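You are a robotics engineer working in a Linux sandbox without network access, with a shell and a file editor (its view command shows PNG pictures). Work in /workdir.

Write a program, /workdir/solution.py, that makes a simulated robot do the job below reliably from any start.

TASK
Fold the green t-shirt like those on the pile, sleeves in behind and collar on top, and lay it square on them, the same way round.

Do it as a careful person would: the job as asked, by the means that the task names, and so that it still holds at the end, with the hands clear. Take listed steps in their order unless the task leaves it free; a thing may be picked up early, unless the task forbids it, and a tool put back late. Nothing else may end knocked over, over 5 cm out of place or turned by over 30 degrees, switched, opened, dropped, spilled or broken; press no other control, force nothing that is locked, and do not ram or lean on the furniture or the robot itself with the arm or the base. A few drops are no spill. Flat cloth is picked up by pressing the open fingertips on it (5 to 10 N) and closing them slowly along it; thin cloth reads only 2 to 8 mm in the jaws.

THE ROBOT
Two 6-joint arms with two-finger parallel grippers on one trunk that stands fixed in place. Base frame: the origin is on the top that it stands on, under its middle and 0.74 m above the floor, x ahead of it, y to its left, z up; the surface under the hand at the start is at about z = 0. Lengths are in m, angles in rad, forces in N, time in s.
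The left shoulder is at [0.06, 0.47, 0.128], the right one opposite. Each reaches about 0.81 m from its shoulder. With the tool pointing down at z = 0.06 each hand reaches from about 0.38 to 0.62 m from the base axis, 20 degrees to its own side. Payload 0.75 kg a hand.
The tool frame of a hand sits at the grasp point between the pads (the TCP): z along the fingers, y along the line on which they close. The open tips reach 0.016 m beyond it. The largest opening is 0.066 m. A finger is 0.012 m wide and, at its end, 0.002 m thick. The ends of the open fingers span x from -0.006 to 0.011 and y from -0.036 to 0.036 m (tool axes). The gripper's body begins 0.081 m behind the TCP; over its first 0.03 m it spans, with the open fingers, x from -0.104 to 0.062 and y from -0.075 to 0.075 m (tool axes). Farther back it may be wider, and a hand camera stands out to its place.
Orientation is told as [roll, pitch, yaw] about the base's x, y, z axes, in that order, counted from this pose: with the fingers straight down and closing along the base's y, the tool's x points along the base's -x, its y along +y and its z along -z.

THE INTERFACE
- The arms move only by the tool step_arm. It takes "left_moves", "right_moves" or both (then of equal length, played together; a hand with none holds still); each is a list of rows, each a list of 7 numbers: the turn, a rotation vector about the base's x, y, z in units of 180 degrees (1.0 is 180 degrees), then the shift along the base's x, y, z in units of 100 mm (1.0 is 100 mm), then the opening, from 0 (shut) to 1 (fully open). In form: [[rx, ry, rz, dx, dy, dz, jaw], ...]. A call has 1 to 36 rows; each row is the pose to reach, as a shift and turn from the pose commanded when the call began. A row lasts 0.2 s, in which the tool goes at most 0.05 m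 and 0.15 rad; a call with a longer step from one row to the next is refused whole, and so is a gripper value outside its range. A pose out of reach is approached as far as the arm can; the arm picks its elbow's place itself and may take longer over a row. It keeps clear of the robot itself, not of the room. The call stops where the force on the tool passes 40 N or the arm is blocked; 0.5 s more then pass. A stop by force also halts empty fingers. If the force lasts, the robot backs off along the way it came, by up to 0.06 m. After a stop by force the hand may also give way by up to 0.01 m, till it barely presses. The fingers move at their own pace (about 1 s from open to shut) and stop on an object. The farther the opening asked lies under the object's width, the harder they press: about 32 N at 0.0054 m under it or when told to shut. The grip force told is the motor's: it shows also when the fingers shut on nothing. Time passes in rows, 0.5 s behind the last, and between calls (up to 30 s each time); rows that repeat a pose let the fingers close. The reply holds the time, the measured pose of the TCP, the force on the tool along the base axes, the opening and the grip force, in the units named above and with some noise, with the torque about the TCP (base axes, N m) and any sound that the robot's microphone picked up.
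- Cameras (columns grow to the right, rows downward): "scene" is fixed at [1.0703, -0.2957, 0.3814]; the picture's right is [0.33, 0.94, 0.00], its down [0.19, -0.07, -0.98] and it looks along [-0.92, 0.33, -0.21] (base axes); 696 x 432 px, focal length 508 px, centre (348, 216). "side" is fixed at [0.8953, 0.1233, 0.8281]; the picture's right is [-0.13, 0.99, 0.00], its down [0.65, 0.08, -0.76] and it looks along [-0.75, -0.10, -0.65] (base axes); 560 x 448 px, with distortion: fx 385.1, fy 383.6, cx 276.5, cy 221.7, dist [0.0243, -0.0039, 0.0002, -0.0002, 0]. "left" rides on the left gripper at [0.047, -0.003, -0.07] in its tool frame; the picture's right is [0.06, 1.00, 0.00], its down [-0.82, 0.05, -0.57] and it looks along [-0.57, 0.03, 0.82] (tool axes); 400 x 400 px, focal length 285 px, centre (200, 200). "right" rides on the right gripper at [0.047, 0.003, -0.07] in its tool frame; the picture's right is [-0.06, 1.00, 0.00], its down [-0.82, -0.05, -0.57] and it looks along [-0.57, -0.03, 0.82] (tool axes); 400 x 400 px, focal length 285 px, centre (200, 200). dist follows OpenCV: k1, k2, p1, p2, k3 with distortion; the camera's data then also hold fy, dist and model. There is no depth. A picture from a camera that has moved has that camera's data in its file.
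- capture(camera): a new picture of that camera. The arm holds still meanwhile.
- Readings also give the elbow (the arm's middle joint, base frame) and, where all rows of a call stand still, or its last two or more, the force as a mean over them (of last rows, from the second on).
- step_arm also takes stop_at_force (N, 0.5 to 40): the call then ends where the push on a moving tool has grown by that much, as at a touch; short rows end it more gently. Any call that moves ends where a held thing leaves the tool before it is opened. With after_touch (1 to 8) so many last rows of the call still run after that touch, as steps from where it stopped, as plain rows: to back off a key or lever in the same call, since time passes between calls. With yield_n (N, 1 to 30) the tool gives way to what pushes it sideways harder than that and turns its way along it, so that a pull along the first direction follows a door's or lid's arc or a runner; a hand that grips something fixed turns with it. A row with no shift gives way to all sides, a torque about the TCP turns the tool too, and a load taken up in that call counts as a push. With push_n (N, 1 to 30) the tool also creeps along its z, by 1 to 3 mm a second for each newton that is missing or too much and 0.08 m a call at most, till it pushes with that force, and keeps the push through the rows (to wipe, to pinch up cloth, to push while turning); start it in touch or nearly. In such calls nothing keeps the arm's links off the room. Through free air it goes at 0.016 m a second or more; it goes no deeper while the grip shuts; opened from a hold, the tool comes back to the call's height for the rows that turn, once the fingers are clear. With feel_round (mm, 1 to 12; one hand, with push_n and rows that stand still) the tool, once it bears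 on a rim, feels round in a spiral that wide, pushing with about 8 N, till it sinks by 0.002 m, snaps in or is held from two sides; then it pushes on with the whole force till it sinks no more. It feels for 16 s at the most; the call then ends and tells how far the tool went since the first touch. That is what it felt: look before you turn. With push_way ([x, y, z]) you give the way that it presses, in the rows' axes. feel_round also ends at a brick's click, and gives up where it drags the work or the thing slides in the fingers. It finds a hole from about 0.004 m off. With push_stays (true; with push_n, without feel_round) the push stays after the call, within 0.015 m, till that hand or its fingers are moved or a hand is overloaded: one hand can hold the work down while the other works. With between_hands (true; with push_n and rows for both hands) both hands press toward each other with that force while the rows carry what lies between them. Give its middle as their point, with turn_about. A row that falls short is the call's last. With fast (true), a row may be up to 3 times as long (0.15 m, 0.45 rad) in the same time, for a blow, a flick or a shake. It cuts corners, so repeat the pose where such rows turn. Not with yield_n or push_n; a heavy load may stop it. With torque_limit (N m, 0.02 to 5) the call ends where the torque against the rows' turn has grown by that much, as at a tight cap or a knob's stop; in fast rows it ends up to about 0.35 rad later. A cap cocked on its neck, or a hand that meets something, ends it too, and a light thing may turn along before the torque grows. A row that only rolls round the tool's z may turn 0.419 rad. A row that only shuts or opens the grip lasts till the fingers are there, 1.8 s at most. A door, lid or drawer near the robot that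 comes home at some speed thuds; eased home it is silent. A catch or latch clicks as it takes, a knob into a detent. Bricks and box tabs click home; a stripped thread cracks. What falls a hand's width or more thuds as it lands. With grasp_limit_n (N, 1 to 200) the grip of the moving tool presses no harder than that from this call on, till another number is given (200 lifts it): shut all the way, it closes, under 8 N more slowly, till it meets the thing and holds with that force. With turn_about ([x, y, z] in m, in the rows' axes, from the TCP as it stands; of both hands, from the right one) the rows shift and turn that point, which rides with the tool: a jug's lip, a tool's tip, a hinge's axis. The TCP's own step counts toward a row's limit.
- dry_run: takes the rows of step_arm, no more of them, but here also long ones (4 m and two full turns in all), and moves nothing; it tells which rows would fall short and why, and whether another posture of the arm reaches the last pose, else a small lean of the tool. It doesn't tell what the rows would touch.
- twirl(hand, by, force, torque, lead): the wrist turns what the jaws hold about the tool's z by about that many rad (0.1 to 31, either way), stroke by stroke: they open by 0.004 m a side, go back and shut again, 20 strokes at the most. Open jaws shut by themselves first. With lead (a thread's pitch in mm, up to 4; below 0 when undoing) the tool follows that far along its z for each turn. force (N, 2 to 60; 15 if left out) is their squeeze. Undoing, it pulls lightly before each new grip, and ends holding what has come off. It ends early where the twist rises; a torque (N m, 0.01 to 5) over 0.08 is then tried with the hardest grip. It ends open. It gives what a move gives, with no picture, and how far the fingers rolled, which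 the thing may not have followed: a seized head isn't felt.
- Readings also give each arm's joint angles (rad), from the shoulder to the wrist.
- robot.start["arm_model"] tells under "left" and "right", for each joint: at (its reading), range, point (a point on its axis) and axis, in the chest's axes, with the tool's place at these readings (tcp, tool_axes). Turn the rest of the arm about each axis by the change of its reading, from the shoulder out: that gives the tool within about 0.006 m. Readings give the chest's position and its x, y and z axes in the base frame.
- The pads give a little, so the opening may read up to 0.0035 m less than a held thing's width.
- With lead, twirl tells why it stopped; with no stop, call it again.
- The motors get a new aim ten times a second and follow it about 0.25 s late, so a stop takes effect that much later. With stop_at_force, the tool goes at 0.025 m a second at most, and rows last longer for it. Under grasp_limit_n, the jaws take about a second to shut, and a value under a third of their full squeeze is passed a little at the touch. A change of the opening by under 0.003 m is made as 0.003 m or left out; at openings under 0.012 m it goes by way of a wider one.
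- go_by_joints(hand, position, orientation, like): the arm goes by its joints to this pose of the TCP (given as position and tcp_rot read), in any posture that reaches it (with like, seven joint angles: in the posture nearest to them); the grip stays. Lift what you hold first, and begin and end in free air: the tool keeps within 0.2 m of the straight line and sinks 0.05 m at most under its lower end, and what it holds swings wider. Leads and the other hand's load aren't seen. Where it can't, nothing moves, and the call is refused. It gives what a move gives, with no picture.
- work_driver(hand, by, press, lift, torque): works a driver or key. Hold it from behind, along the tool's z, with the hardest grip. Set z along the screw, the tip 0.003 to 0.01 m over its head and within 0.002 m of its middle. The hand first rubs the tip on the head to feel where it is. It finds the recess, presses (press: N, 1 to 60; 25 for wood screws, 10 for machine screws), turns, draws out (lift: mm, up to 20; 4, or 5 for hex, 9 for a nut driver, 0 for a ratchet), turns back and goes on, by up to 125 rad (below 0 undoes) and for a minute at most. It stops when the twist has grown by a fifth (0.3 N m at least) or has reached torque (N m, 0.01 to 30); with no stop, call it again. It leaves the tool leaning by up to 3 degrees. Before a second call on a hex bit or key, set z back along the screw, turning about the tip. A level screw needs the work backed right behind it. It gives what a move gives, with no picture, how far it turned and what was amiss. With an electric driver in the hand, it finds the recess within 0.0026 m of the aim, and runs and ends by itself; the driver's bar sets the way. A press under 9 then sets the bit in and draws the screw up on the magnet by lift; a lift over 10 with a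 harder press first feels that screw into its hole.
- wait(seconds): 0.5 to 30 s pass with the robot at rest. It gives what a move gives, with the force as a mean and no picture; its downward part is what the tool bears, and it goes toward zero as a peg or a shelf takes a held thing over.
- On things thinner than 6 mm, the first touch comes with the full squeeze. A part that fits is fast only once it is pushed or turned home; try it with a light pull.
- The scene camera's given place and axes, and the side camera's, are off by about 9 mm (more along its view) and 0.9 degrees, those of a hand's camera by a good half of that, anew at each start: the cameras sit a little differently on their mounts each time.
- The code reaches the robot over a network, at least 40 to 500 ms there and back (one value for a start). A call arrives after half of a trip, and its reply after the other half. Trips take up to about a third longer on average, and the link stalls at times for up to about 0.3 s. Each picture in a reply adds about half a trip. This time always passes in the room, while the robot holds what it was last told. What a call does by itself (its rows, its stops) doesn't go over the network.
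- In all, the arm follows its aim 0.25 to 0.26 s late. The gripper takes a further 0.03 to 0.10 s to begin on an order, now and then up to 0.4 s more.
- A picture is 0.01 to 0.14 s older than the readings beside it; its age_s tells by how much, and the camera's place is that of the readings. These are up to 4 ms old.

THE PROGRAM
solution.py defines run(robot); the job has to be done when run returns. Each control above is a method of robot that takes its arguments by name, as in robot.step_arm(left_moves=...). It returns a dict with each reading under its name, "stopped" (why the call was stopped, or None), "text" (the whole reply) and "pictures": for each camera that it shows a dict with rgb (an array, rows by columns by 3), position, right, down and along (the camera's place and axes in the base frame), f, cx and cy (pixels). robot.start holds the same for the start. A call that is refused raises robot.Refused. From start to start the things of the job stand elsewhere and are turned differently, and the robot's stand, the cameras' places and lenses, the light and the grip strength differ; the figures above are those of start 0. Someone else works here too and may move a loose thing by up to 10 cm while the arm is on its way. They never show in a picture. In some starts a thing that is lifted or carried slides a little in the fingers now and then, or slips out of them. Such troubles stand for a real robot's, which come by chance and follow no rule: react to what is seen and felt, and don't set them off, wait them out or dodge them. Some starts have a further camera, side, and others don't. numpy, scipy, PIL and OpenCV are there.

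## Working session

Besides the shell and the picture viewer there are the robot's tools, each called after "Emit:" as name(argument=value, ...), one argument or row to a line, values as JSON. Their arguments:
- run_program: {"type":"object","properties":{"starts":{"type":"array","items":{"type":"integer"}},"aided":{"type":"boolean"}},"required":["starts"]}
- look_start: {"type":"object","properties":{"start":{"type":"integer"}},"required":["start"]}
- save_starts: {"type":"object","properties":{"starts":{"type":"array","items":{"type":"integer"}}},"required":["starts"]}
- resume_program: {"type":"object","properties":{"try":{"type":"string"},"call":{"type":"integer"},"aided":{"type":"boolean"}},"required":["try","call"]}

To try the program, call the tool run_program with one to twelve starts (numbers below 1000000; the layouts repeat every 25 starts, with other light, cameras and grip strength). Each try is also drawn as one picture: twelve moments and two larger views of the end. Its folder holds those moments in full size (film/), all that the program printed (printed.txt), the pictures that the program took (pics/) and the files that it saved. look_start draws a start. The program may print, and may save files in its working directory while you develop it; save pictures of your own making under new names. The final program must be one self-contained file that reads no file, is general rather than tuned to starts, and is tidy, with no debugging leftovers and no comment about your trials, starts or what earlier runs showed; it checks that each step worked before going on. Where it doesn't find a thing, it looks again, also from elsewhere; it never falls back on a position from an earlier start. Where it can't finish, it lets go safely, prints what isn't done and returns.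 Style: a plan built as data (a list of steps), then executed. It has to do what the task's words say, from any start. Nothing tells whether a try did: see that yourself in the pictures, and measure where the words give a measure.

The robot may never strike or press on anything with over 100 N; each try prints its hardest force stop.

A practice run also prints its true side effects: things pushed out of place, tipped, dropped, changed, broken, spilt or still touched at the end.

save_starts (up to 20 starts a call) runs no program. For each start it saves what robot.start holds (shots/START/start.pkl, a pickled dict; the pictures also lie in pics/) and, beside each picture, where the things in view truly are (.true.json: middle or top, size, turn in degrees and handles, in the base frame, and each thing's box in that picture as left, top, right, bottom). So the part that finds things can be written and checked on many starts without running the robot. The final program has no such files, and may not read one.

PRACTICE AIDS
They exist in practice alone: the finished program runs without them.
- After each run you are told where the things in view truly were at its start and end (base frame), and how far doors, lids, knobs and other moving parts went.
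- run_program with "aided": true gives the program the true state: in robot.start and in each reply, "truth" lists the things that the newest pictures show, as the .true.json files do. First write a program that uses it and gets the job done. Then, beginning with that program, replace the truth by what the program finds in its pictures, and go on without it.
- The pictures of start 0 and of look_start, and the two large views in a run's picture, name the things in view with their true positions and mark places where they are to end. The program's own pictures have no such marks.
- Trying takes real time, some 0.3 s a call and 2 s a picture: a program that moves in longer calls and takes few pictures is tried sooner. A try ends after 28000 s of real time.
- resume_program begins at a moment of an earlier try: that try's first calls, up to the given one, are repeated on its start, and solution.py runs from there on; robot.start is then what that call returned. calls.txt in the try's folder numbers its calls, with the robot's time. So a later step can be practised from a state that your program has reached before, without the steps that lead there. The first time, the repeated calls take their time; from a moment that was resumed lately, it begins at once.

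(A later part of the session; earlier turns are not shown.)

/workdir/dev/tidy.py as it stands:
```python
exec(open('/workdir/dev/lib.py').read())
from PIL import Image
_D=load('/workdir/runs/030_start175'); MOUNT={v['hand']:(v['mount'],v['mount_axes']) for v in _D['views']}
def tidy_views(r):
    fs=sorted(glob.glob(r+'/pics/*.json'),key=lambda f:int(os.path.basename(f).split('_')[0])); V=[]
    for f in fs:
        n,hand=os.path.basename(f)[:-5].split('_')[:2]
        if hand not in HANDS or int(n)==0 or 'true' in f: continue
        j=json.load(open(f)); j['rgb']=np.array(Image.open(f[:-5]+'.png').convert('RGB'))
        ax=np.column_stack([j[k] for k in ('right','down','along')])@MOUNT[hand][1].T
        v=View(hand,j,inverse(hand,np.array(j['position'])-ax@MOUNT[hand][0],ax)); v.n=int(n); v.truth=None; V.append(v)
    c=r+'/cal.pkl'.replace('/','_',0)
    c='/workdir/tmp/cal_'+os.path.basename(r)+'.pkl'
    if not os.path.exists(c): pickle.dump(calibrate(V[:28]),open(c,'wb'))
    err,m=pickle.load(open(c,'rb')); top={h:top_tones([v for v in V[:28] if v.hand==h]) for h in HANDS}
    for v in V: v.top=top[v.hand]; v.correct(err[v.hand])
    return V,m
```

```bash
cd /workdir && cp tmp/src_031/*.py src/ && ls src && wc -l src/*.py && cat src/g_pile.py src/j_plan.py
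```

```text
a_kin.py
b_cam.py
c_rig.py
d_setup.py
e_see.py
f_hands.py
g_pile.py
h_unfold.py
i_fold.py
j_plan.py
  210 src/a_kin.py
  135 src/b_cam.py
  114 src/c_rig.py
   32 src/d_setup.py
  197 src/e_see.py
  179 src/f_hands.py
  154 src/g_pile.py
  154 src/h_unfold.py
  226 src/i_fold.py
  149 src/j_plan.py
 1550 total


# ---------------------------------------------------------- sliding the pile
# Only one arm reaches the pile where it stands, and it takes two to lay a folded shirt on it. So the pile is
# pushed between the arms and back again. Its place is a vector: x, y and the heading of its collar end.

# The fingers taper, so that their edge is plumb at the first of these leans. They rise a little as they push:
# sinking, they would wedge the pile against the table.
PUSH_LEANS, PUSH_HEIGHTS = (0.28, 0.36, 0.2, 0.44, 0.12, 0.52, 0.04, -0.04), (0.005, 0.008, 0.012)
PUSH_LENGTHS = (0.03, 0.06, 0.1, 0.14, 0.17, 0.2, 0.23, 0.28, 0.34, 0.42)
PUSH_BENDS = (0.0, -0.6, 0.6, -1.3, 1.3, -2.1, 2.1, -3.0, 3.0)
SPIN_ARM, RUN_UP, PUSH_SCATTER = 0.112, 0.035, np.array([0.014, 0.018, 0.12])
# A push on the face with this inward heading (in the pile's axes), along an arc of this chord and this turn.
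Push = namedtuple("Push", "inward length spin")
POLE = np.zeros(2)
FIXTURES = np.array([centre + radius * towards(a) for a in np.arange(0, 6.28, 0.2) for centre, radius in
                     ((POLE, 0.06), (SHOULDER["left"][:2], 0.115), (SHOULDER["right"][:2], 0.115))])


def see_pile(rig, views, stacked, rough=None):
    """The pile's place, and its footprint. Its collar end is the one away from the print, if not roughly known."""
    level, colours = (PILE_HEIGHT + FOLDED_RIM, (GREEN, ORANGE)) if stacked else (PILE_HEIGHT - 0.004, (ORANGE,))
    pile = search(rig, views, level, colours)
    if not 0.6 < pile.area / (4 * PILE_HALF.prod()) < 1.6 or rough is None and pile.emblem_area < 0.0004:
        raise Trouble("cannot make out the pile")
    return pile.box(heading(pile.centre - pile.emblem.mean(0)) if rough is None else rough)[0], pile


def follow_pile(job, expected):
    job.pile = see_pile(job.rig, [overlook(job.rig, expected[:2])], job.stacked, expected[2])[0]


def push_spot(push):
    """Where on its face two fingertips make the pile follow that arc, in the pile's axes; None if nowhere."""
    face, offset = round(push.inward / (math.pi / 2)) % 4, -SPIN_ARM ** 2 * push.spin / push.length
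    if abs(offset) > (0.012 if face == 2 else 0.042):  # the collar end has the collar in the way
        return None
    return np.array([-PILE_HALF[face % 2], offset]) @ axes_2d(push.inward)


def pushed(place, push, share=1.0):
    """The place after that share of the push."""
    chord = push.length * share * np.sinc(share * push.spin / math.tau) / np.sinc(push.spin / math.tau)
    return place + np.r_[chord * towards(place[2] + push.inward + share * push.spin / 2), share * push.spin]


def push_to(place, xy):
    way = heading(xy - place[:2]) - place[2]
    inward = round(way / (math.pi / 2)) * math.pi / 2
    return Push(inward, max(norm(xy - place[:2]), 1e-6), 2 * (way - inward))


def clearance(place, obstacles):
    return (np.abs(within(place, obstacles)) - PILE_HALF).max(1).min()


def push_pose(hand, xy, z, way, yaw):
    """Open fingers that lean that way with their front edge at xy, if the hand gets there with its body clear."""
    if norm(xy - SHOULDER[hand][:2]) < 0.7:
        for lean in PUSH_LEANS:
            pose = fingertips(at(xy + 0.04 * (lean - PUSH_LEANS[0]) * way, z), lean * way, yaw, MAX_GAP)
            if (lean < 0.4 or towards(yaw) @ way > 0) and reachable(hand, pose):
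                return pose
    return None


def push_track(start, push, obstacles, hands):
    """The hand, the poses (with a run-up) and the last direction of a push; None if it is blocked or out of reach."""
    places = [pushed(start, push, share) for share in np.r_[0.0, np.linspace(0, 1, 3 + int(push.length / 0.05))]]
    ways = np.array([place[2] + push.inward for place in places])
    tips = [place[:2] + push_spot(push) @ axes_2d(place[2]) for place in places]
    tips[0] = tips[0] - RUN_UP * towards(ways[0])
    if (min(clearance(place, obstacles) for place in places) < min(0.01, clearance(start, obstacles) - 0.002)
            or np.linalg.norm(obstacles - tips[0], axis=1).min() < 0.05
            or min(norm(tip - POLE) for tip in tips) < 0.16):
        return None
    heights = np.r_[PUSH_HEIGHTS[0], np.linspace(*PUSH_HEIGHTS[1:], len(tips) - 1)]
    for hand in sorted(hands, key=lambda h: norm(tips[0] - SHOULDER[h][:2])):
        yaws = ways - ways[0] + nearest_yaw(ways[0], outward(hand, (tips[0] + tips[-1]) / 2))
        poses = [push_pose(hand, *stop) for stop in zip(tips, heights, map(towards, ways), yaws)]
        if all(pose is not None for pose in poses):
            return hand, poses, towards(ways[-1])
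    return None


def offset_of(places, goal):
    offsets = places - goal
    offsets[..., 2] = wrap(offsets[..., 2])
    return np.abs(offsets)


def first_push(start, goal, slack, obstacles, hands):
    """The first push on the cheapest route found to within `slack` of the goal, or None."""
    def possible(pushes):
        return [(push, pushed(np.zeros(3), push)) for push in pushes if push_spot(push) is not None]

    ends = [goal[:2] + 0.95 * slack[:2] * corner for corner in itertools.product((0, -0.5, 0.5, -1, 1), (0, -1, 1))]
    steps = possible(Push(face * math.pi / 2, length, bend * length)
                     for face, length, bend in itertools.product(range(4), PUSH_LENGTHS, PUSH_BENDS))
    queue, visited, order = [(0.0, 0, 0.0, start, start, [])], set(), itertools.count(1)
    while queue and len(visited) < 1200:
        _, _, cost, before, place, route = heapq.heappop(queue)
        cell, arrived = tuple(np.round(place / (0.02, 0.02, 0.1))), np.all(offset_of(place, goal) < slack)
        if cell in visited and not arrived or route and not push_track(before, route[-1], obstacles, hands):
            continue
        if arrived:
            return route[0]
        visited.add(cell)
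        pushes, moves = zip(*possible(push_to(place, end) for end in ends), *steps)
        stops = place + np.array(moves) @ rot_z(place[2]).T
        costs, left = cost + 0.25 + np.abs(pushes) @ (0.0, 1.0, 0.3), offset_of(stops, goal)
        guesses = costs + 2.5 * np.hypot(*left[:, :2].T) + 0.4 * left[:, 2] + 0.3 * np.any(left > slack, axis=1)
        for guess, spent, stop, push in zip(guesses, costs, stops, pushes):
            heapq.heappush(queue, (guess, next(order), spent, place, stop, route + [push]))
    return None


def shove(rig, hand, poses, way):
    """One push, over the height at which this hand has felt the top. Where the fingers are held up on the way, it
    ends there, and they keep a little higher from then on."""
    floor = np.clip(np.median(rig.touches[hand]), -0.007, 0.012)
    poses = [changed(pose, z=pose[Z] + floor) for pose in poses]
    park(rig, other(hand))
    rise(rig, [hand], 0.19)
    rig.move({hand: [changed(poses[0], z=0.21), changed(poses[0], z=0.055)]}, (QUICK, STEADY))
    rig.move({hand: poses[:1]}, SLOW, loaded=True)
    rig.play(rig.rows({hand: poses[1:]}, 0.02), loaded=True)
    if rig.reading["stopped"]:
        rig.touches[hand] = [touch + 0.003 for touch in rig.touches[hand]]
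    clear = changed(rig.aim[hand], rig.aim[hand][:2] - RUN_UP * way, rig.aim[hand][Z] + 0.01)
    rig.move({hand: [clear, changed(clear, z=0.19)]})


def slide_pile(job, goal, slack, obstacles):
    """Push the pile until it is seen within `slack` of the goal, give or take the scatter of a push."""
    hands = free_hands(job.rig)
    for pushes in range(12):
        scatters = ((offset_of(job.pile, goal) - slack) / PUSH_SCATTER).max()
        push = first_push(job.pile, goal, slack, obstacles, hands) if scatters > 1 + 0.05 * pushes else None
        if push is None:
            return job.demand(scatters < 1.7, "found no way to slide the pile", 0)
        job.pile_moved = True
        shove(job.rig, *push_track(job.pile, push, obstacles, hands))
        follow_pile(job, pushed(job.pile, push))
    raise Trouble("the pile does not go where it is pushed")


def send_pile_home(job, obstacles=FIXTURES):
    """Slide the pile to where it stood, erring away from the arm's base."""
    goal = job.pile_home.copy()
    while clearance(goal, FIXTURES) < 0.013:
        goal[:2] += 0.002 * unit(goal[:2] - SHOULDER[nearest(HANDS, goal[:2])][:2])
    slide_pile(job, goal, np.array([0.008, 0.004, 0.14]), obstacles)
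    job.pile_moved = False


# ------------------------------------------------------------------- the job

TIME_LIMIT, MAX_SETBACKS = 2400.0, 8


class OutOfTime(Exception):
    """The job has taken too long."""


class Job:
    """What the steps know and hand on to each other."""

    def __init__(self, robot):
        self.rig, self.setbacks, self.views = Rig(robot), 0, []
        self.pile = self.pile_home = self.side = self.lane = self.facing = self.seen = None
        self.pile_moved = self.stacked = False

    def shirt(self, z=0.006):
        """The shirt's footprint on the level z; the last pictures serve if the arms have not moved since."""
        fresh = self.seen is not None and self.seen[0] is self.rig.reading
        shirt = search(self.rig, self.seen[1] if fresh else survey(self.rig), z)
        self.seen = self.rig.reading, shirt.views
        return shirt

    def check_time(self):
        if self.rig.reading["t"] > TIME_LIMIT:
            raise OutOfTime("the time is up")

    def demand(self, holds, complaint, patience):
        """Insist on something; a matter of neatness only up to so many setbacks (0: always)."""
        if not holds and not 0 < patience <= self.setbacks:
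            raise Trouble(complaint)


def calibrate_arms(job):
    job.views += tour(job.rig)
    error, matches = calibrate(job.views)
    job.demand(matches > 60, "too little to be seen for calibrating the arms", 1)
    job.rig.set_error(error)
    job.rig.top = {hand: top_tones([view for view in job.views if view.hand == hand]) for hand in HANDS}
    job.views = [job.rig.adjusted(view) for view in job.views]


def find_pile(job):
    """Find the pile, and choose the y at which the shirt can be laid out clear of it."""
    views, job.views = job.views or survey(job.rig), []
    job.pile, pile = see_pile(job.rig, views, False)
    job.pile_home, job.side = job.pile, -np.sign(job.pile[1])
    room = np.abs(pile.outline[pile.outline[:, 0] < 0.45, 1]).min(initial=1.0)
    job.lane = np.sign(job.pile[1]) * np.clip(room - 0.31, -0.04, 0.0)


def clear_lane(job):
    """Before another try at folding: the shirt comes off the pile, and the pile goes back to its place."""
    if not job.pile_moved:
        return
    job.check_time()
    rig, shirt = job.rig, job.shirt(0.03)
    if job.stacked or clearance(job.pile, shirt.outline) < 0.01:
        away = np.array([0.33, -0.25 * np.sign(job.pile_home[1])])
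        point, inward = shirt.tip(-np.linalg.norm(shirt.outline - away, axis=1))
        spot = point + 0.02 * inward
        hand, pose = best_pinch(spot, inward, 0.045, PILE_HEIGHT * (clearance(job.pile, spot[None]) < 0))
        pinch(rig, {hand: pose})
        rig.move({hand: [upright(at(xy, z), pose[YAW]) for xy, z in ((spot, 0.5), (away, 0.55), (away, 0.15))]})
        release(rig)
        shirt, job.stacked = job.shirt(), False
    follow_pile(job, job.pile)
    send_pile_home(job, np.vstack([FIXTURES, shirt.outline[::6]]))


def return_pile(job):
    if job.pile_moved:
        follow_pile(job, job.pile)
        send_pile_home(job)


def check_stack(job):
    """See that the shirt still covers the pile and has its size, with nothing sticking out."""
    both = see_pile(job.rig, [overlook(job.rig, job.pile[:2])], True, job.pile[2])[1]
    shirt = Footprint(both.views, PILE_HEIGHT + FOLDED_RIM)
    job.demand(shirt.area > 0.88 * both.area, "the shirt has shifted on the pile", 0)
    _, half, beyond = shirt.box(job.pile[2])
    job.demand(2 * np.abs(half - PILE_HALF).max() < 0.028 and beyond < 0.018, "the shirt has lost its shape", 0)


def let_all_go(job):
    release(job.rig)


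def clear_hands(job):
    park(job.rig, *HANDS)


Step = namedtuple("Step", "task action back_to")
PLAN = [
    Step("calibrate the arms", calibrate_arms, calibrate_arms),
    Step("find the pile", find_pile, find_pile),
    Step("clear the space between the arms", clear_lane, clear_lane),
    Step("lay the shirt flat, face up", lay_flat, clear_lane),
    Step("fold its lower half behind", fold_in_half, clear_lane),
    Step("fold its sides and sleeves behind", fold_sides, clear_lane),
    Step("slide the pile between the arms", fetch_pile, fetch_pile),
    Step("lay the shirt on the pile", stack, clear_lane),
    Step("slide the pile back to its place", return_pile, return_pile),
    Step("see the shirt lie square on the pile in its place", check_stack, check_stack),
    Step("take the hands clear", clear_hands, clear_hands),
]
# What is done before giving up, so that nothing is left held or out of place.
WIND_UP = [let_all_go, return_pile, clear_hands]


def attempt(job, action):
    """Do one action; returns what went wrong, if anything."""
    try:
        action(job)
    except (Trouble, OutOfTime, job.rig.robot.Refused) as trouble:
        return trouble
    return None


def execute(job):
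    """Work through the plan, going back as it says after a setback; returns the steps that are left undone."""
    index = 0
    while index < len(PLAN) and job.setbacks <= MAX_SETBACKS:
        step = PLAN[index]
        trouble = attempt(job, step.action)
        if trouble is None:
            index += 1
            continue
        print(f"setback in '{step.task}': {trouble}")
        if isinstance(trouble, OutOfTime):
            break
        job.setbacks += 1
        attempt(job, let_all_go)
        if not isinstance(trouble, Miss):
            index = [earlier.action for earlier in PLAN].index(step.back_to)
    return PLAN[index:]


def run(robot):
    job = Job(robot)
    undone = execute(job)
    made_up = [action for action in WIND_UP if undone and attempt(job, action) is None]
    for step in undone:
        if step.action not in made_up:
            print("not done:", step.task)
```

```bash
cd /workdir && cat src/i_fold.py
```

```text
# ------------------------------------------------------- folding and stacking
# Both folds are made in the air: the shirt hangs from the two ends of a crease, and is laid down so that what is
# beyond the crease comes to lie behind the front. First the lower half goes behind, then both sides with the sleeves.
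# From then on one hand keeps hold of the loose layers at the collar end, until the shirt lies well on the pile; the
# other, on the pile's side, lets go of the lower end to push and to look.

# The lower half must reach up to the shoulders behind, to be held with them: so the fold may lie only so far under
# the middle of the print.
HALF_LENGTH, UNDER_PRINT, MOST_UNDER_PRINT = 0.218, np.array([0.072, 0.064]), 0.085
EDGE_HOLD, FOLD_HOLD, SHOULDER_HOLD, CHEST_HOLD = 0.012, 0.014, 0.035, 0.058
BOTH_HALVES = 0.005  # the least opening of jaws that hold the lower half along with the shoulder
# How far from the shirt's middle line the side crease is held: first at the collar end and at the lower end, and later
# on. A pinch has its hold a little outside the spot where its inner fingertip comes down.
FIRST_GRIPS, NEXT_GRIP, TAKEN_IN = (0.081, 0.089), 0.078, 0.008
PARKING = np.array([0.592, 0.0])
MEETING, MEETING_SLACK = np.array([0.328, 0.029, 0.25]), np.array([0.012, 0.02, 0.4])
# Tracks of the fingertips: how far toward the held crease from the middle of where the shirt is to lie, how high
# over it, and how much the fingers lean back. The side fold goes out to lay the far side down, and returns over it;
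# OUTWARD tells how much each of its stops belongs to the way out.
HALF_TRACK = np.array([(-0.14, 0.285, 0.0), (-0.14, 0.225, 0.0), (-0.02, 0.11, 0.1), (0.07, 0.03, 0.4),
                       (0.108, 0.016, 0.4)])
SIDE_TRACK = np.array([(0.046, 0.365, 0.3), (0.046, 0.335, 0.3), (-0.084, 0.195, 0.6), (-0.119, 0.185, 0.7),
                       (-0.033, 0.11, 0.35), (0.048, 0.03, 0.3), (NEXT_GRIP, 0.02, 0.3)])
OUTWARD = np.array([1.0, 1.0, 1.0, 1.0, 0.5, 0.1, 0.0])
# Over the pile, the hand that is stretched farther trails: what each hand adds on the way out and on the way back.
STACK_TRIMS = {"left": (0.007, 0.001), "right": (-0.022, -0.005)}
# How far off the pile's edges the shirt may lie after the first lay, the second and so on; and at the very end.
STACK_SLACKS, FINAL_SLACK = (0.016, 0.018, 0.02, 0.022), 0.022


def pinch_crease(rig, spots, gaps, level, stations):
    """Pinch the ends of a crease with the free hands, closing across it, with room in the wrists to take it to each
    station: a place, and the way from the right hand to the left one there. Hands that are close lean toward each
    other to keep their bodies apart; more so where they face each other with their bulky sides."""
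    span, yaws = spots["left"] - spots["right"], {}
    spins = np.unwrap([heading(span)] + [heading(line) for _, line in stations]) - heading(span)
    for hand in HANDS:
        outs = np.array([outward(hand, place) for place in [spots[hand]] + [place for place, _ in stations]])
        yaws[hand] = outs[0] + wrap(heading(SIDE[hand] * span) - outs[0])
        if np.abs(yaws[hand] + spins - outs).max() > 2.75:
            yaws[hand] = outs[0] + wrap(heading(-SIDE[hand] * span) - outs[0])
        if hand not in free_hands(rig):
            yaws[hand] = rig.aim[hand][YAW]
    inward = {hand: SIDE[hand] * towards(yaws[hand]) @ span < 0 for hand in HANDS}
    slant = 0.15 + 4.5 * max(0.0, 0.145 - norm(span)) + 0.12 * all(inward.values())
    slants = {hand: (norm(span) < 0.22) * (slant + 0.2 * inward[hand]) for hand in HANDS}
    poses = {}
    for hand in free_hands(rig):
        away, tip = towards(outward(hand, spots[hand])), at(spots[hand], level + 0.004)
        options = ((fingertips(tip, tilt * away - slant * SIDE[hand] * unit(span), yaws[hand], gaps[hand]), slant)
                   for tilt in (0.0, 0.12, 0.24, 0.36)
                   for slant in slants[hand] + np.array([0, -0.05, 0.1, -0.1, 0.2, 0.3]))
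        poses[hand], slants[hand] = next((option for option in options if reachable(hand, option[0])), (None, 0.0))
    pinch(rig, poses)
    return Bar(rig, stations[0][1], slants=slants.values())


def lay_crease(bar, level, middle, way, tracks):
    """Hoist the cloth, turn it in the air and lay it down about this middle, with the held crease on `way`'s side."""
    lifts, lays, shares = {}, {}, (0.0, 0.33, 0.67) if abs(bar.spin) > 0.5 else ()
    bar.width += 0.012
    for hand, track in tracks.items():
        first, *stops = [(middle + along * way, level + z, 1.0, -lean * way) for along, z, lean in track]
        turn = [(bar.middle + share * (first[0] - bar.middle), first[1], share) for share in shares]
        lifts[hand] = [bar.pose(hand, *stop) for stop in [(bar.middle, bar.rig.aim[hand][Z] + 0.05, 0.0), *turn, first]]
        lays[hand] = [bar.pose(hand, *stop) for stop in stops]
    bar.rig.move(lifts, STEADY, loaded=True)
    bar.rig.move(lays, [STEADY] * (len(lays["left"]) - 3) + [GENTLE] * 3, loaded=True)


def fold_in_half(job):
    """Take the side seams at mid-height, and lay the shirt down on its own lower half."""
    layout = flat_layout(job.shirt())
    job.demand(layout.is_open() and face_of(layout) == FRONT, "the shirt no longer lies flat", 0)
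    job.facing = ALONG_X * np.sign(layout.up[0])
    u = np.clip(-HALF_LENGTH, *(layout.print_spot()[0] - UNDER_PRINT))
    spots = {layout.hand(side): layout.point(u, side * (layout.edge(side, u) - EDGE_HOLD)) for side in (1, -1)}
    middle = np.array([0.315, 0.0]) - 0.04 * job.side * left_of(job.facing)
    bar = pinch_crease(job.rig, spots, dict.fromkeys(HANDS, 0.04), 0.0, [(middle, ALONG_Y)])
    lay_crease(bar, 0.0, middle, -job.facing, dict.fromkeys(HANDS, HALF_TRACK))
    let_go(job.rig, {hand: -0.035 * job.facing for hand in HANDS}, 0.035)


def roles(job):
    """The hand for the collar end, and the one for the lower end."""
    return HANDS if job.side > 0 else HANDS[::-1]


def onto_pile(place, xy):
    """The nearest point where a fingertip can press without slipping off the pile."""
    room = PILE_HALF - (0.016, 0.026)
    return place[:2] + np.clip(within(place, xy), -room, room) @ axes_2d(place[2])


def hold_of(job, layout, hand):
    """Where a hand's fingertips are in the shirt's axes, with v counted toward the held crease."""
    return within(layout.place, tip_of(job.rig.where(hand))[:2]) * (1, job.side)


def take_side_crease(job, layout, grips, stations, depth=SHOULDER_HOLD):
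    """Pinch the ends of the crease that has one side and its sleeve beyond it. Returns the bar, and where each hand
    has hold: how far up from the shirt's middle, and how far out."""
    rig, side, level, spots, gaps, holds = job.rig, job.side, PILE_HEIGHT * job.stacked, {}, {}, {}
    line = side * min(PILE_HALF[1], layout.edge(side, -layout.length / 2) - 0.025)
    for hand, u, grip in zip(roles(job), (layout.top(line) - depth, layout.bottom(line) + FOLD_HOLD), grips):
        if hand in free_hands(rig):
            edge = layout.edge(side, u)
            inner = layout.point(u, side * min(grip - TAKEN_IN, edge - 0.022))
            u, v = within(layout.place, onto_pile(job.pile, inner) if job.stacked else inner) * (1, side)
            gaps[hand] = min(0.048, edge + EDGE_HOLD - v)
            spots[hand], holds[hand] = layout.point(u, side * (v + gaps[hand] / 2)), (u, v + TAKEN_IN)
        else:
            spots[hand], holds[hand] = tip_of(rig.where(hand))[:2], hold_of(job, layout, hand)
    try:
        bar = pinch_crease(rig, spots, gaps, level, stations)
    finally:
        job.demand(all(tip_of(rig.aim[hand])[Z] > level - 0.02 for hand in HANDS), "a finger slid off the pile", 4)
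    return bar, {hand: (u + layout.length / 2, v) for hand, (u, v) in holds.items()}


def lay_folded(job, bar, holds, middle, level, tracks):
    """Lay the shirt down from its side crease with both sides behind it, and free the hand at its lower end."""
    job.facing, way = job.side * bar.line, left_of(bar.line)
    lay_crease(bar, level, middle + np.mean([up for up, _ in holds.values()]) * job.facing, way, tracks)
    let_go(job.rig, {roles(job)[1]: 0.035 * way}, 0.035)


def fold_sides(job):
    """Fold the sides and sleeves behind, and put the shirt down beyond where the pile is to come."""
    layout = half_layout(job.shirt(0.01), job.facing)
    job.demand(layout.shirt.emblem_area > 0.001, "the shirt's front is not on top", 0)
    u, v = layout.print_spot()
    job.demand(0.208 < layout.length < 0.243 and layout.length + u < MOST_UNDER_PRINT,
               "the shirt is not folded at the right length", 5)
    job.demand(abs(v) < 0.016, "the shirt's front is creased", 4)
    job.demand(min(layout.edge(side, 0.03 - layout.length) for side in (1, -1)) > 0.13, "a side is rolled in", 3)
    upper, stations = roles(job)[0], [(PARKING, ALONG_Y), (MEETING[:2], ALONG_X)]
    bar, holds = take_side_crease(job, layout, FIRST_GRIPS, stations)
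    if job.rig.gap(upper) < BOTH_HALVES:
        let_go(job.rig, {upper: np.zeros(2)}, 0.048)
        bar, holds = take_side_crease(job, layout, FIRST_GRIPS, stations, CHEST_HOLD)
    lay_folded(job, bar, holds, PARKING, 0.0, dict.fromkeys(HANDS, np.maximum(SIDE_TRACK, (-0.113, 0.0, 0.0))))
    job.demand(see_parcel(job).lower_edge()[1] < 0.012, "the lower half bulges out", 5)


def fetch_pile(job):
    """Slide the pile to the middle between the arms, where both hands reach over it."""
    follow_pile(job, job.pile)
    if not job.pile_moved:
        job.pile_home = job.pile
    parked = PARKING + np.array(list(itertools.product((-0.105, -0.04, 0.025, 0.09), np.linspace(-0.125, 0.125, 15))))
    goal = MEETING + (0.0, -0.006 * job.side, math.pi * (job.side < 0))
    slide_pile(job, goal, MEETING_SLACK, np.vstack([FIXTURES, parked]))


def see_parcel(job):
    """The axes of the folded shirt, where it is parked or on the pile."""
    xy, level = (job.pile[:2], PILE_HEIGHT) if job.stacked else (PARKING - (0.05, 0.0), 0.0)
    views = survey(job.rig) if len(free_hands(job.rig)) > 1 else [overlook(job.rig, xy)]
    layout = parcel_layout(search(job.rig, views, level + FOLDED_RIM), job.facing)
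    job.demand(layout.length < 2 * PILE_HALF[0] + 0.028, "the lower half has slipped out", 7)
    return layout


def stack_errors(job, layout):
    """How far the shirt reaches beyond the pile's edges: rows for the collar end, the lower end, the side of the held
    crease and the other side; each near both of its corners, but for the one that a holding hand hides."""
    u, v = within(job.pile, layout.shirt.outline).T * [[1], [job.side]]
    ends = [[(sign * u[np.abs(v - v.mean() - spot) < 0.008]).max(initial=0.0) - PILE_HALF[0] for spot in (0.05, -0.05)]
            for sign in (1, -1)]
    sides = [[(sign * v[np.abs(u - u.mean() - spot) < 0.008]).max(initial=0.0) - PILE_HALF[1] for spot in (0.07, -0.07)]
             for sign in (1, -1)]
    if len(free_hands(job.rig)) < 2:
        ends[0][0], sides[0][0] = ends[0][1], sides[0][1]
    return np.array(ends + sides)


def lies_square(job, layout, slack):
    """Whether edges, size and lower corners are the pile's, the print is in the middle and nothing sticks out."""
    errors, (u, v) = stack_errors(job, layout), within(job.pile, layout.shirt.emblem.mean(0))
    sizes, outline = errors.reshape(2, 4).sum(1) / 2, within(job.pile, layout.shirt.outline)
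    bare = max(np.linalg.norm(outline + PILE_HALF * (1, side), axis=1).min() for side in (1, -1))
    beyond = (np.abs(outline) - PILE_HALF).max()
    return max(beyond, abs(v), np.abs(np.r_[errors.ravel(), sizes]).max() - 0.003, bare - 0.014) < slack and u < 0


def stack_tracks(layout, side, holds, trims):
    """For each hand the track that allows for how much cloth hangs from it. If the held crease is not as far from
    the print as the pile's edge is from its middle, the crease and the print share the difference."""
    shift, tracks = 0.37 * (PILE_HALF[1] + 0.011 - layout.edge(side, 0.03 - layout.length)), {}
    for hand, (_, reach) in holds.items():
        spare, (out, back) = reach - NEXT_GRIP, trims[hand] + (-shift, shift)
        tracks[hand] = SIDE_TRACK + np.outer(OUTWARD, (out, spare, 0)) + np.outer(1 - OUTWARD, (back + spare, 0, 0))
    return tracks


def stack(job):
    """Lay the shirt on the pile, and lay it anew, allowing for how it came to lie, until it lies square."""
    up, trims = towards(job.pile[2]), {hand: np.array(trim) for hand, trim in STACK_TRIMS.items()}
    middle, inset, layout = job.pile[:2] - 0.005 * up, 0.0, see_parcel(job)
    for slack in STACK_SLACKS:
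        job.check_time()
        free = free_hands(job.rig)
        grip = NEXT_GRIP if len(free) > 1 else np.clip(hold_of(job, layout, roles(job)[0])[1], 0.07, 0.1)
        try:
            bar, holds = take_side_crease(job, layout, [grip - inset] * 2, [(job.pile[:2], job.side * up)])
        except Miss:
            let_go(job.rig, {hand: np.zeros(2) for hand in free})
            layout, inset = see_parcel(job), inset + 0.012
        else:
            lay_folded(job, bar, holds, middle, PILE_HEIGHT, stack_tracks(layout, job.side, holds, trims))
            job.stacked = True
            layout = see_parcel(job)
            _, lower, held, far = np.clip(stack_errors(job, layout), -0.02, 0.02)
            inward = np.clip(held[1] + job.side * within(job.pile, layout.shirt.emblem.mean(0))[1], -0.03, 0.03) / 4
            middle += 0.5 * (lower[0] - layout.length / 2 + PILE_HALF[0]) * up
            for hand, beyond in zip(roles(job), far):
                trims[hand] += (beyond + inward, -inward)
        if job.stacked and lies_square(job, layout, slack):
            let_go(job.rig, {roles(job)[0]: 0.035 * job.side * left_of(up)}, 0.035)
            layout = see_parcel(job)
            if lies_square(job, layout, FINAL_SLACK):
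                return
    raise Trouble("the shirt does not lie square on the pile")
```

```bash
cd /workdir && ls; ls runs 2>/dev/null | tail -5; cat dev/t55.py; cat dev/t59.py; cat dev/mk.sh
```

```text
dev
mont.py
old
pics
runs
shots
solution.py
src
start0
tmp
032_start214
032_start217
032_start218
032_start220
032_start221
exec(open('/workdir/dev/tidy.py').read())
# end states of a tidy batch; args: run, then start:x:y:yaw of the true top slab
ims=[]
for a in sys.argv[2:]:
    s,x,y,yaw=a.split(':'); x,y,yaw=float(x),float(y),float(yaw); r=f'/workdir/runs/{int(sys.argv[1]):03d}_start{s}'
    V,m=tidy_views(r); v=V[-1]; g=Footprint([v],0.058); place=np.r_[x,y,np.radians(yaw+90)]
    pg,hg,sg=g.box(place[2]); o=within(place,g.outline); c=within(place,pg[:2])
    edges=np.array([c[0]+hg[0]-PILE_HALF[0],-c[0]+hg[0]-PILE_HALF[0],c[1]+hg[1]-PILE_HALF[1],-c[1]+hg[1]-PILE_HALF[1]])
    col=g.collar(towards(pg[2]),pg[:2])
    print(s,'pics',len(V),'m',m,'size',((hg-PILE_HALF)*2000).round(0),'edges',(edges*1000).round(0),'turn %.0f'%np.degrees(wrap(pg[2]-place[2])),'stick %.0f'%(sg*1000),'beyond pile %.0f'%((np.abs(o)-PILE_HALF).max()*1000),'collar v %.0f'%(within(pg,col)[1]*1000),'bee',(within(pg,g.emblem.mean(0))*1000).round(0),'fill %.2f'%(g.area/4/hg.prod()))
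    G=Grid(g.centre-0.17,g.centre+0.17,0.17/250); im,_=ortho([v],G,0.058,truth=False)
    cv2.polylines(im,[np.int32(G.pixels(rect(x,y,yaw)))],True,(255,0,0),1); im=show(im); cv2.putText(im,s,(5,28),0,1.0,(0,0,255),2); ims.append(im)
mont(ims,'/workdir/tmp/a.jpg',400,4)
exec(open('/workdir/dev/tidy.py').read())
T={187:93,188:-51,189:-96,190:-50,191:-93,192:83,193:-101,194:-95,195:-86,196:94,197:-44,198:-77}
class J: pass
def errs(g,place,side):
    u,v=within(place,g.outline).T*[[1],[side]]
    ends=[[(s*u[np.abs(v-v.mean()-p)<0.008]).max(initial=0)-PILE_HALF[0] for p in (0.05,-0.05)] for s in (1,-1)]
    sides=[[(s*v[np.abs(u-u.mean()-p)<0.008]).max(initial=0)-PILE_HALF[1] for p in (0.07,-0.07)] for s in (1,-1)]
    return np.array(ends+sides).ravel()*1000
A={1:[],-1:[]}
for r in runs(31):
    V,m=tidy_views(r); side=1 if T[stno(r)]<0 else -1
    k=max(k for k in range(29,len(V)) if V[k].n-V[k-1].n==1 and V[k].hand=='right' and V[k-1].hand=='left')
    g=Footprint(V[k-1:k+1],0.058)
    for v in V[k-2::-1]:
        p=Footprint([v],0.038,(ORANGE,))
        if p.found and p.whole and p.area>0.035 and norm(p.centre-g.centre)<0.04: break
    place=p.box(0 if side>0 else math.pi)[0]; e=errs(g,place,side); A[side].append(e)
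    last=Footprint(V[-1:],0.058); pl=np.radians(T[stno(r)]+90)
    print(r[-3:],side,'pile n',v.n,'survey',V[k].n,e.round(0),'turn there %.1f'%np.degrees(wrap(g.box(place[2])[0][2]-place[2])),'turn at end %.1f'%np.degrees(wrap(last.box(pl)[0][2]-pl)))
for s in A: print(s,np.mean(A[s],0).round(1),np.std(A[s],0).round(1))
B={1:[],-1:[]}
for r in runs(30):
    txt=open(r+'/log.txt').read(); e=np.array(re.findall(r'STACKERR \w+ \S+ \[([^\]]*)\]',txt)[-1].split(),float); pl=np.array(re.findall(r'STACKERR.*pile \[([^\]]*)\]',txt)[-1].split(),float)
    sl=re.findall(r'STACKERR.*\n\s*SLABS (.*)',txt)[-1]; sl=eval(sl); side=1 if abs(pl[2])<1 else -1; B[side].append(e)
    print(r[-3:],side,e,'pile est - true',[(((pl[:2]-c[:2])*1000).round(0),round(np.degrees(wrap(pl[2]-np.radians(y+90))),1)) for c,y in sl])
for s in B: print(s,np.mean(B[s],0).round(1),np.std(B[s],0).round(1))
#!/bin/bash
cd /workdir && cat src/[a-y]_*.py dev/harness.py "$@" > solution.py && python -c "import ast;ast.parse(open('solution.py').read())" && python -m pyflakes solution.py 2>/dev/null | grep -v "unused\|redefin" ; date
```

```bash
cd /workdir && cat dev/tidy.py; (cd tmp && timeout 500 python ../dev/t59.py 2>&1 | head -16); cat runs/032_start199/printed.txt | head -20; ls runs/031_start192
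```

```text
exec(open('/workdir/dev/lib.py').read())
from PIL import Image
_D=load('/workdir/runs/030_start175'); MOUNT={v['hand']:(v['mount'],v['mount_axes']) for v in _D['views']}
def tidy_views(r):
    fs=sorted(glob.glob(r+'/pics/*.json'),key=lambda f:int(os.path.basename(f).split('_')[0])); V=[]
    for f in fs:
        n,hand=os.path.basename(f)[:-5].split('_')[:2]
        if hand not in HANDS or int(n)==0 or 'true' in f: continue
        j=json.load(open(f)); j['rgb']=np.array(Image.open(f[:-5]+'.png').convert('RGB'))
        ax=np.column_stack([j[k] for k in ('right','down','along')])@MOUNT[hand][1].T
        v=View(hand,j,inverse(hand,np.array(j['position'])-ax@MOUNT[hand][0],ax)); v.n=int(n); v.truth=None; V.append(v)
    c=r+'/cal.pkl'.replace('/','_',0)
    c='/workdir/tmp/cal_'+os.path.basename(r)+'.pkl'
    if not os.path.exists(c): pickle.dump(calibrate(V[:28]),open(c,'wb'))
    err,m=pickle.load(open(c,'rb')); top={h:top_tones([v for v in V[:28] if v.hand==h]) for h in HANDS}
    for v in V: v.top=top[v.hand]; v.correct(err[v.hand])
    return V,m
187 -1 pile n 188 survey 208 [-9. -6. -8. -1. 16. -6. -5. 10.] turn there -5.5 turn at end -0.5
188 1 pile n 154 survey 174 [-8.  4. -3. -2. 13.  4. -6. -5.] turn there 2.5 turn at end 1.5
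189 1 pile n 162 survey 184 [-10.   6. -15. -16.   8. -11.  -8.  -2.] turn there 5.5 turn at end 6.0
190 1 pile n 212 survey 232 [-8.  3. -2. -6.  7.  0. -4.  2.] turn there 3.0 turn at end 5.0
191 1 pile n 180 survey 200 [-13.   3.  -1.  -6.   8.  -1.  -0.  -5.] turn there 1.5 turn at end 4.5
192 -1 pile n 182 survey 202 [ -3. -16. -17.   4.   7.   5.   3.   3.] turn there 3.5 turn at end 2.5
193 1 pile n 261 survey 293 [-5. -3. -2. -2. 15. -7.  0.  5.] turn there 6.0 turn at end 6.0
194 1 pile n 184 survey 215 [-8. -1. -8. -6.  4. -3. -3. 15.] turn there 5.5 turn at end 5.0
195 1 pile n 247 survey 289 [ -7.  -5.  -8.  -4.   2.   1. -11.  -1.] turn there -0.5 turn at end 1.5
196 -1 pile n 197 survey 217 [  8.   3. -12.  -7.   2.   1.   2.   5.] turn there 0.0 turn at end 1.0
197 1 pile n 350 survey 369 [-12.  -8.  -4.   9.  -1.   3.   6.   9.] turn there -3.5 turn at end 2.0
198 1 pile n 172 survey 192 [ -6.   2.  -8. -11.   6.   8. -11.  -6.] turn there 2.5 turn at end 3.5
1 [-8.6  0.2 -5.8 -5.   7.  -0.6 -4.1  1.5] [2.5 4.6 4.2 6.5 4.6 5.3 5.3 6.8]
-1 [ -1.4  -6.3 -12.5  -1.4   8.3   0.2   0.2   5.9] [7.  7.7 3.7 4.4 5.6 4.5 3.7 2.6]
175 -1 [  5.  -6.  -7.   2.   6.   9. -13.  -1.] pile est - true []
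176 -1 [-11. -16.  -3.   4. -15.  -6.   3.   4.] pile est - true []
calls.txt
film
film.png
pics
printed.txt
solution.py
```

```bash
cd /workdir && ls runs/032_start199; grep -n -i "setback\|no way\|PUSH\|SLIDE" runs/032_start199/log.txt | cut -c1-220 | head -40; cat runs/031_start198/printed.txt
```

```text
calls.txt
film
film.png
log.pkl
log.txt
pics
printed.txt
solution.py
46:  #50 [136s t=80.5] rows=5 {'push_n': 7} | l [0.196, 0.0244, 0.017] F[0.2, 0.4, 7.3] gap 0.0075
65:  #61 [392s t=103.5] rows=5 {'push_n': 7} | l [0.3629, 0.0757, 0.0205] F[1.0, -1.2, 12.0] gap 0.0048
84:  #72 [608s t=129.8] rows=5 {'push_n': 7} | l [0.3458, 0.1277, 0.0208] F[-1.0, 2.4, 8.5] gap 0.0069
95:  #79 [749s t=148.5] rows=5 {'push_n': 7} | r [0.3012, 0.0245, 0.0207] F[2.3, 1.2, 13.0] gap 0.0024
132:  #98 [969s t=187.2] rows=5 {'push_n': 7} | l [0.4789, 0.1312, 0.0169] F[2.1, -1.4, 9.1] gap 0.0042 | r [0.1829, 0.1884, 0.0206] F[-0.6, -3.7, 9.6] gap 0.0024
154:  #109 [1110s t=213.6] rows=5 {'push_n': 7} | l [0.3119, 0.1241, 0.0191] F[1.2, -2.0, 8.3] gap 0.0045 | r [0.312, -0.1294, 0.0195] F[0.9, 1.5, 7.1] gap 0.0039
180:  #121 [1304s t=249.8] rows=5 {'push_n': 7} | l [0.2622, 0.1384, 0.0168] F[1.0, -0.6, 8.3] gap 0.0039 | r [0.2793, -0.1622, 0.0188] F[1.5, 2.9, 8.7] gap 0.003
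205:  #132 [1415s t=275.2] rows=5 {'push_n': 7} | l [0.1979, -0.0619, 0.0201] F[0.0, -1.2, 8.8] gap 0.0051 | r [0.3538, -0.0641, 0.024] F[2.8, 2.2, 10.2] gap 0.0051
239:PUSH left lean -0.04 [0.652 0.518] [0.6   0.466]
245:DEMAND failed: found no way to slide the pile
246:!! fetch_pile Trouble('found no way to slide the pile')
247:setback in 'slide the pile between the arms': found no way to slide the pile
271:PUSH left lean 0.04 [0.637 0.491] [0.6   0.431]
291:PUSH left lean 0.28 [0.478 0.232] [0.511 0.288]
306:PUSH left lean -0.04 [0.646 0.482] [0.529 0.289]
321:PUSH left lean 0.20 [0.505 0.372] [0.292 0.136]
337:  #187 [2206s t=454.3] rows=5 {'push_n': 7} | l [0.4965, 0.1066, 0.0205] F[0.4, -0.4, 9.0] gap 0.0018 | r [0.5077, -0.0661, 0.0228] F[-2.3, -2.6, 8.3] gap 0.0045
365:  #197 [2449s t=484.2] rows=5 {'push_n': 7} | l [0.4055, 0.1118, 0.0607] F[-0.5, 0.5, 7.1] gap 0.0018
421:PUSH right lean 0.24 [ 0.285 -0.1  ] [0.3   0.132]
438:PUSH left lean 0.28 [0.304 0.08 ] [0.52  0.317]
setback in 'slide the pile back to its place': an arm could not get where it had to go
setback in 'slide the pile back to its place': an arm could not get where it had to go
setback in 'slide the pile back to its place': an arm could not get where it had to go
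```

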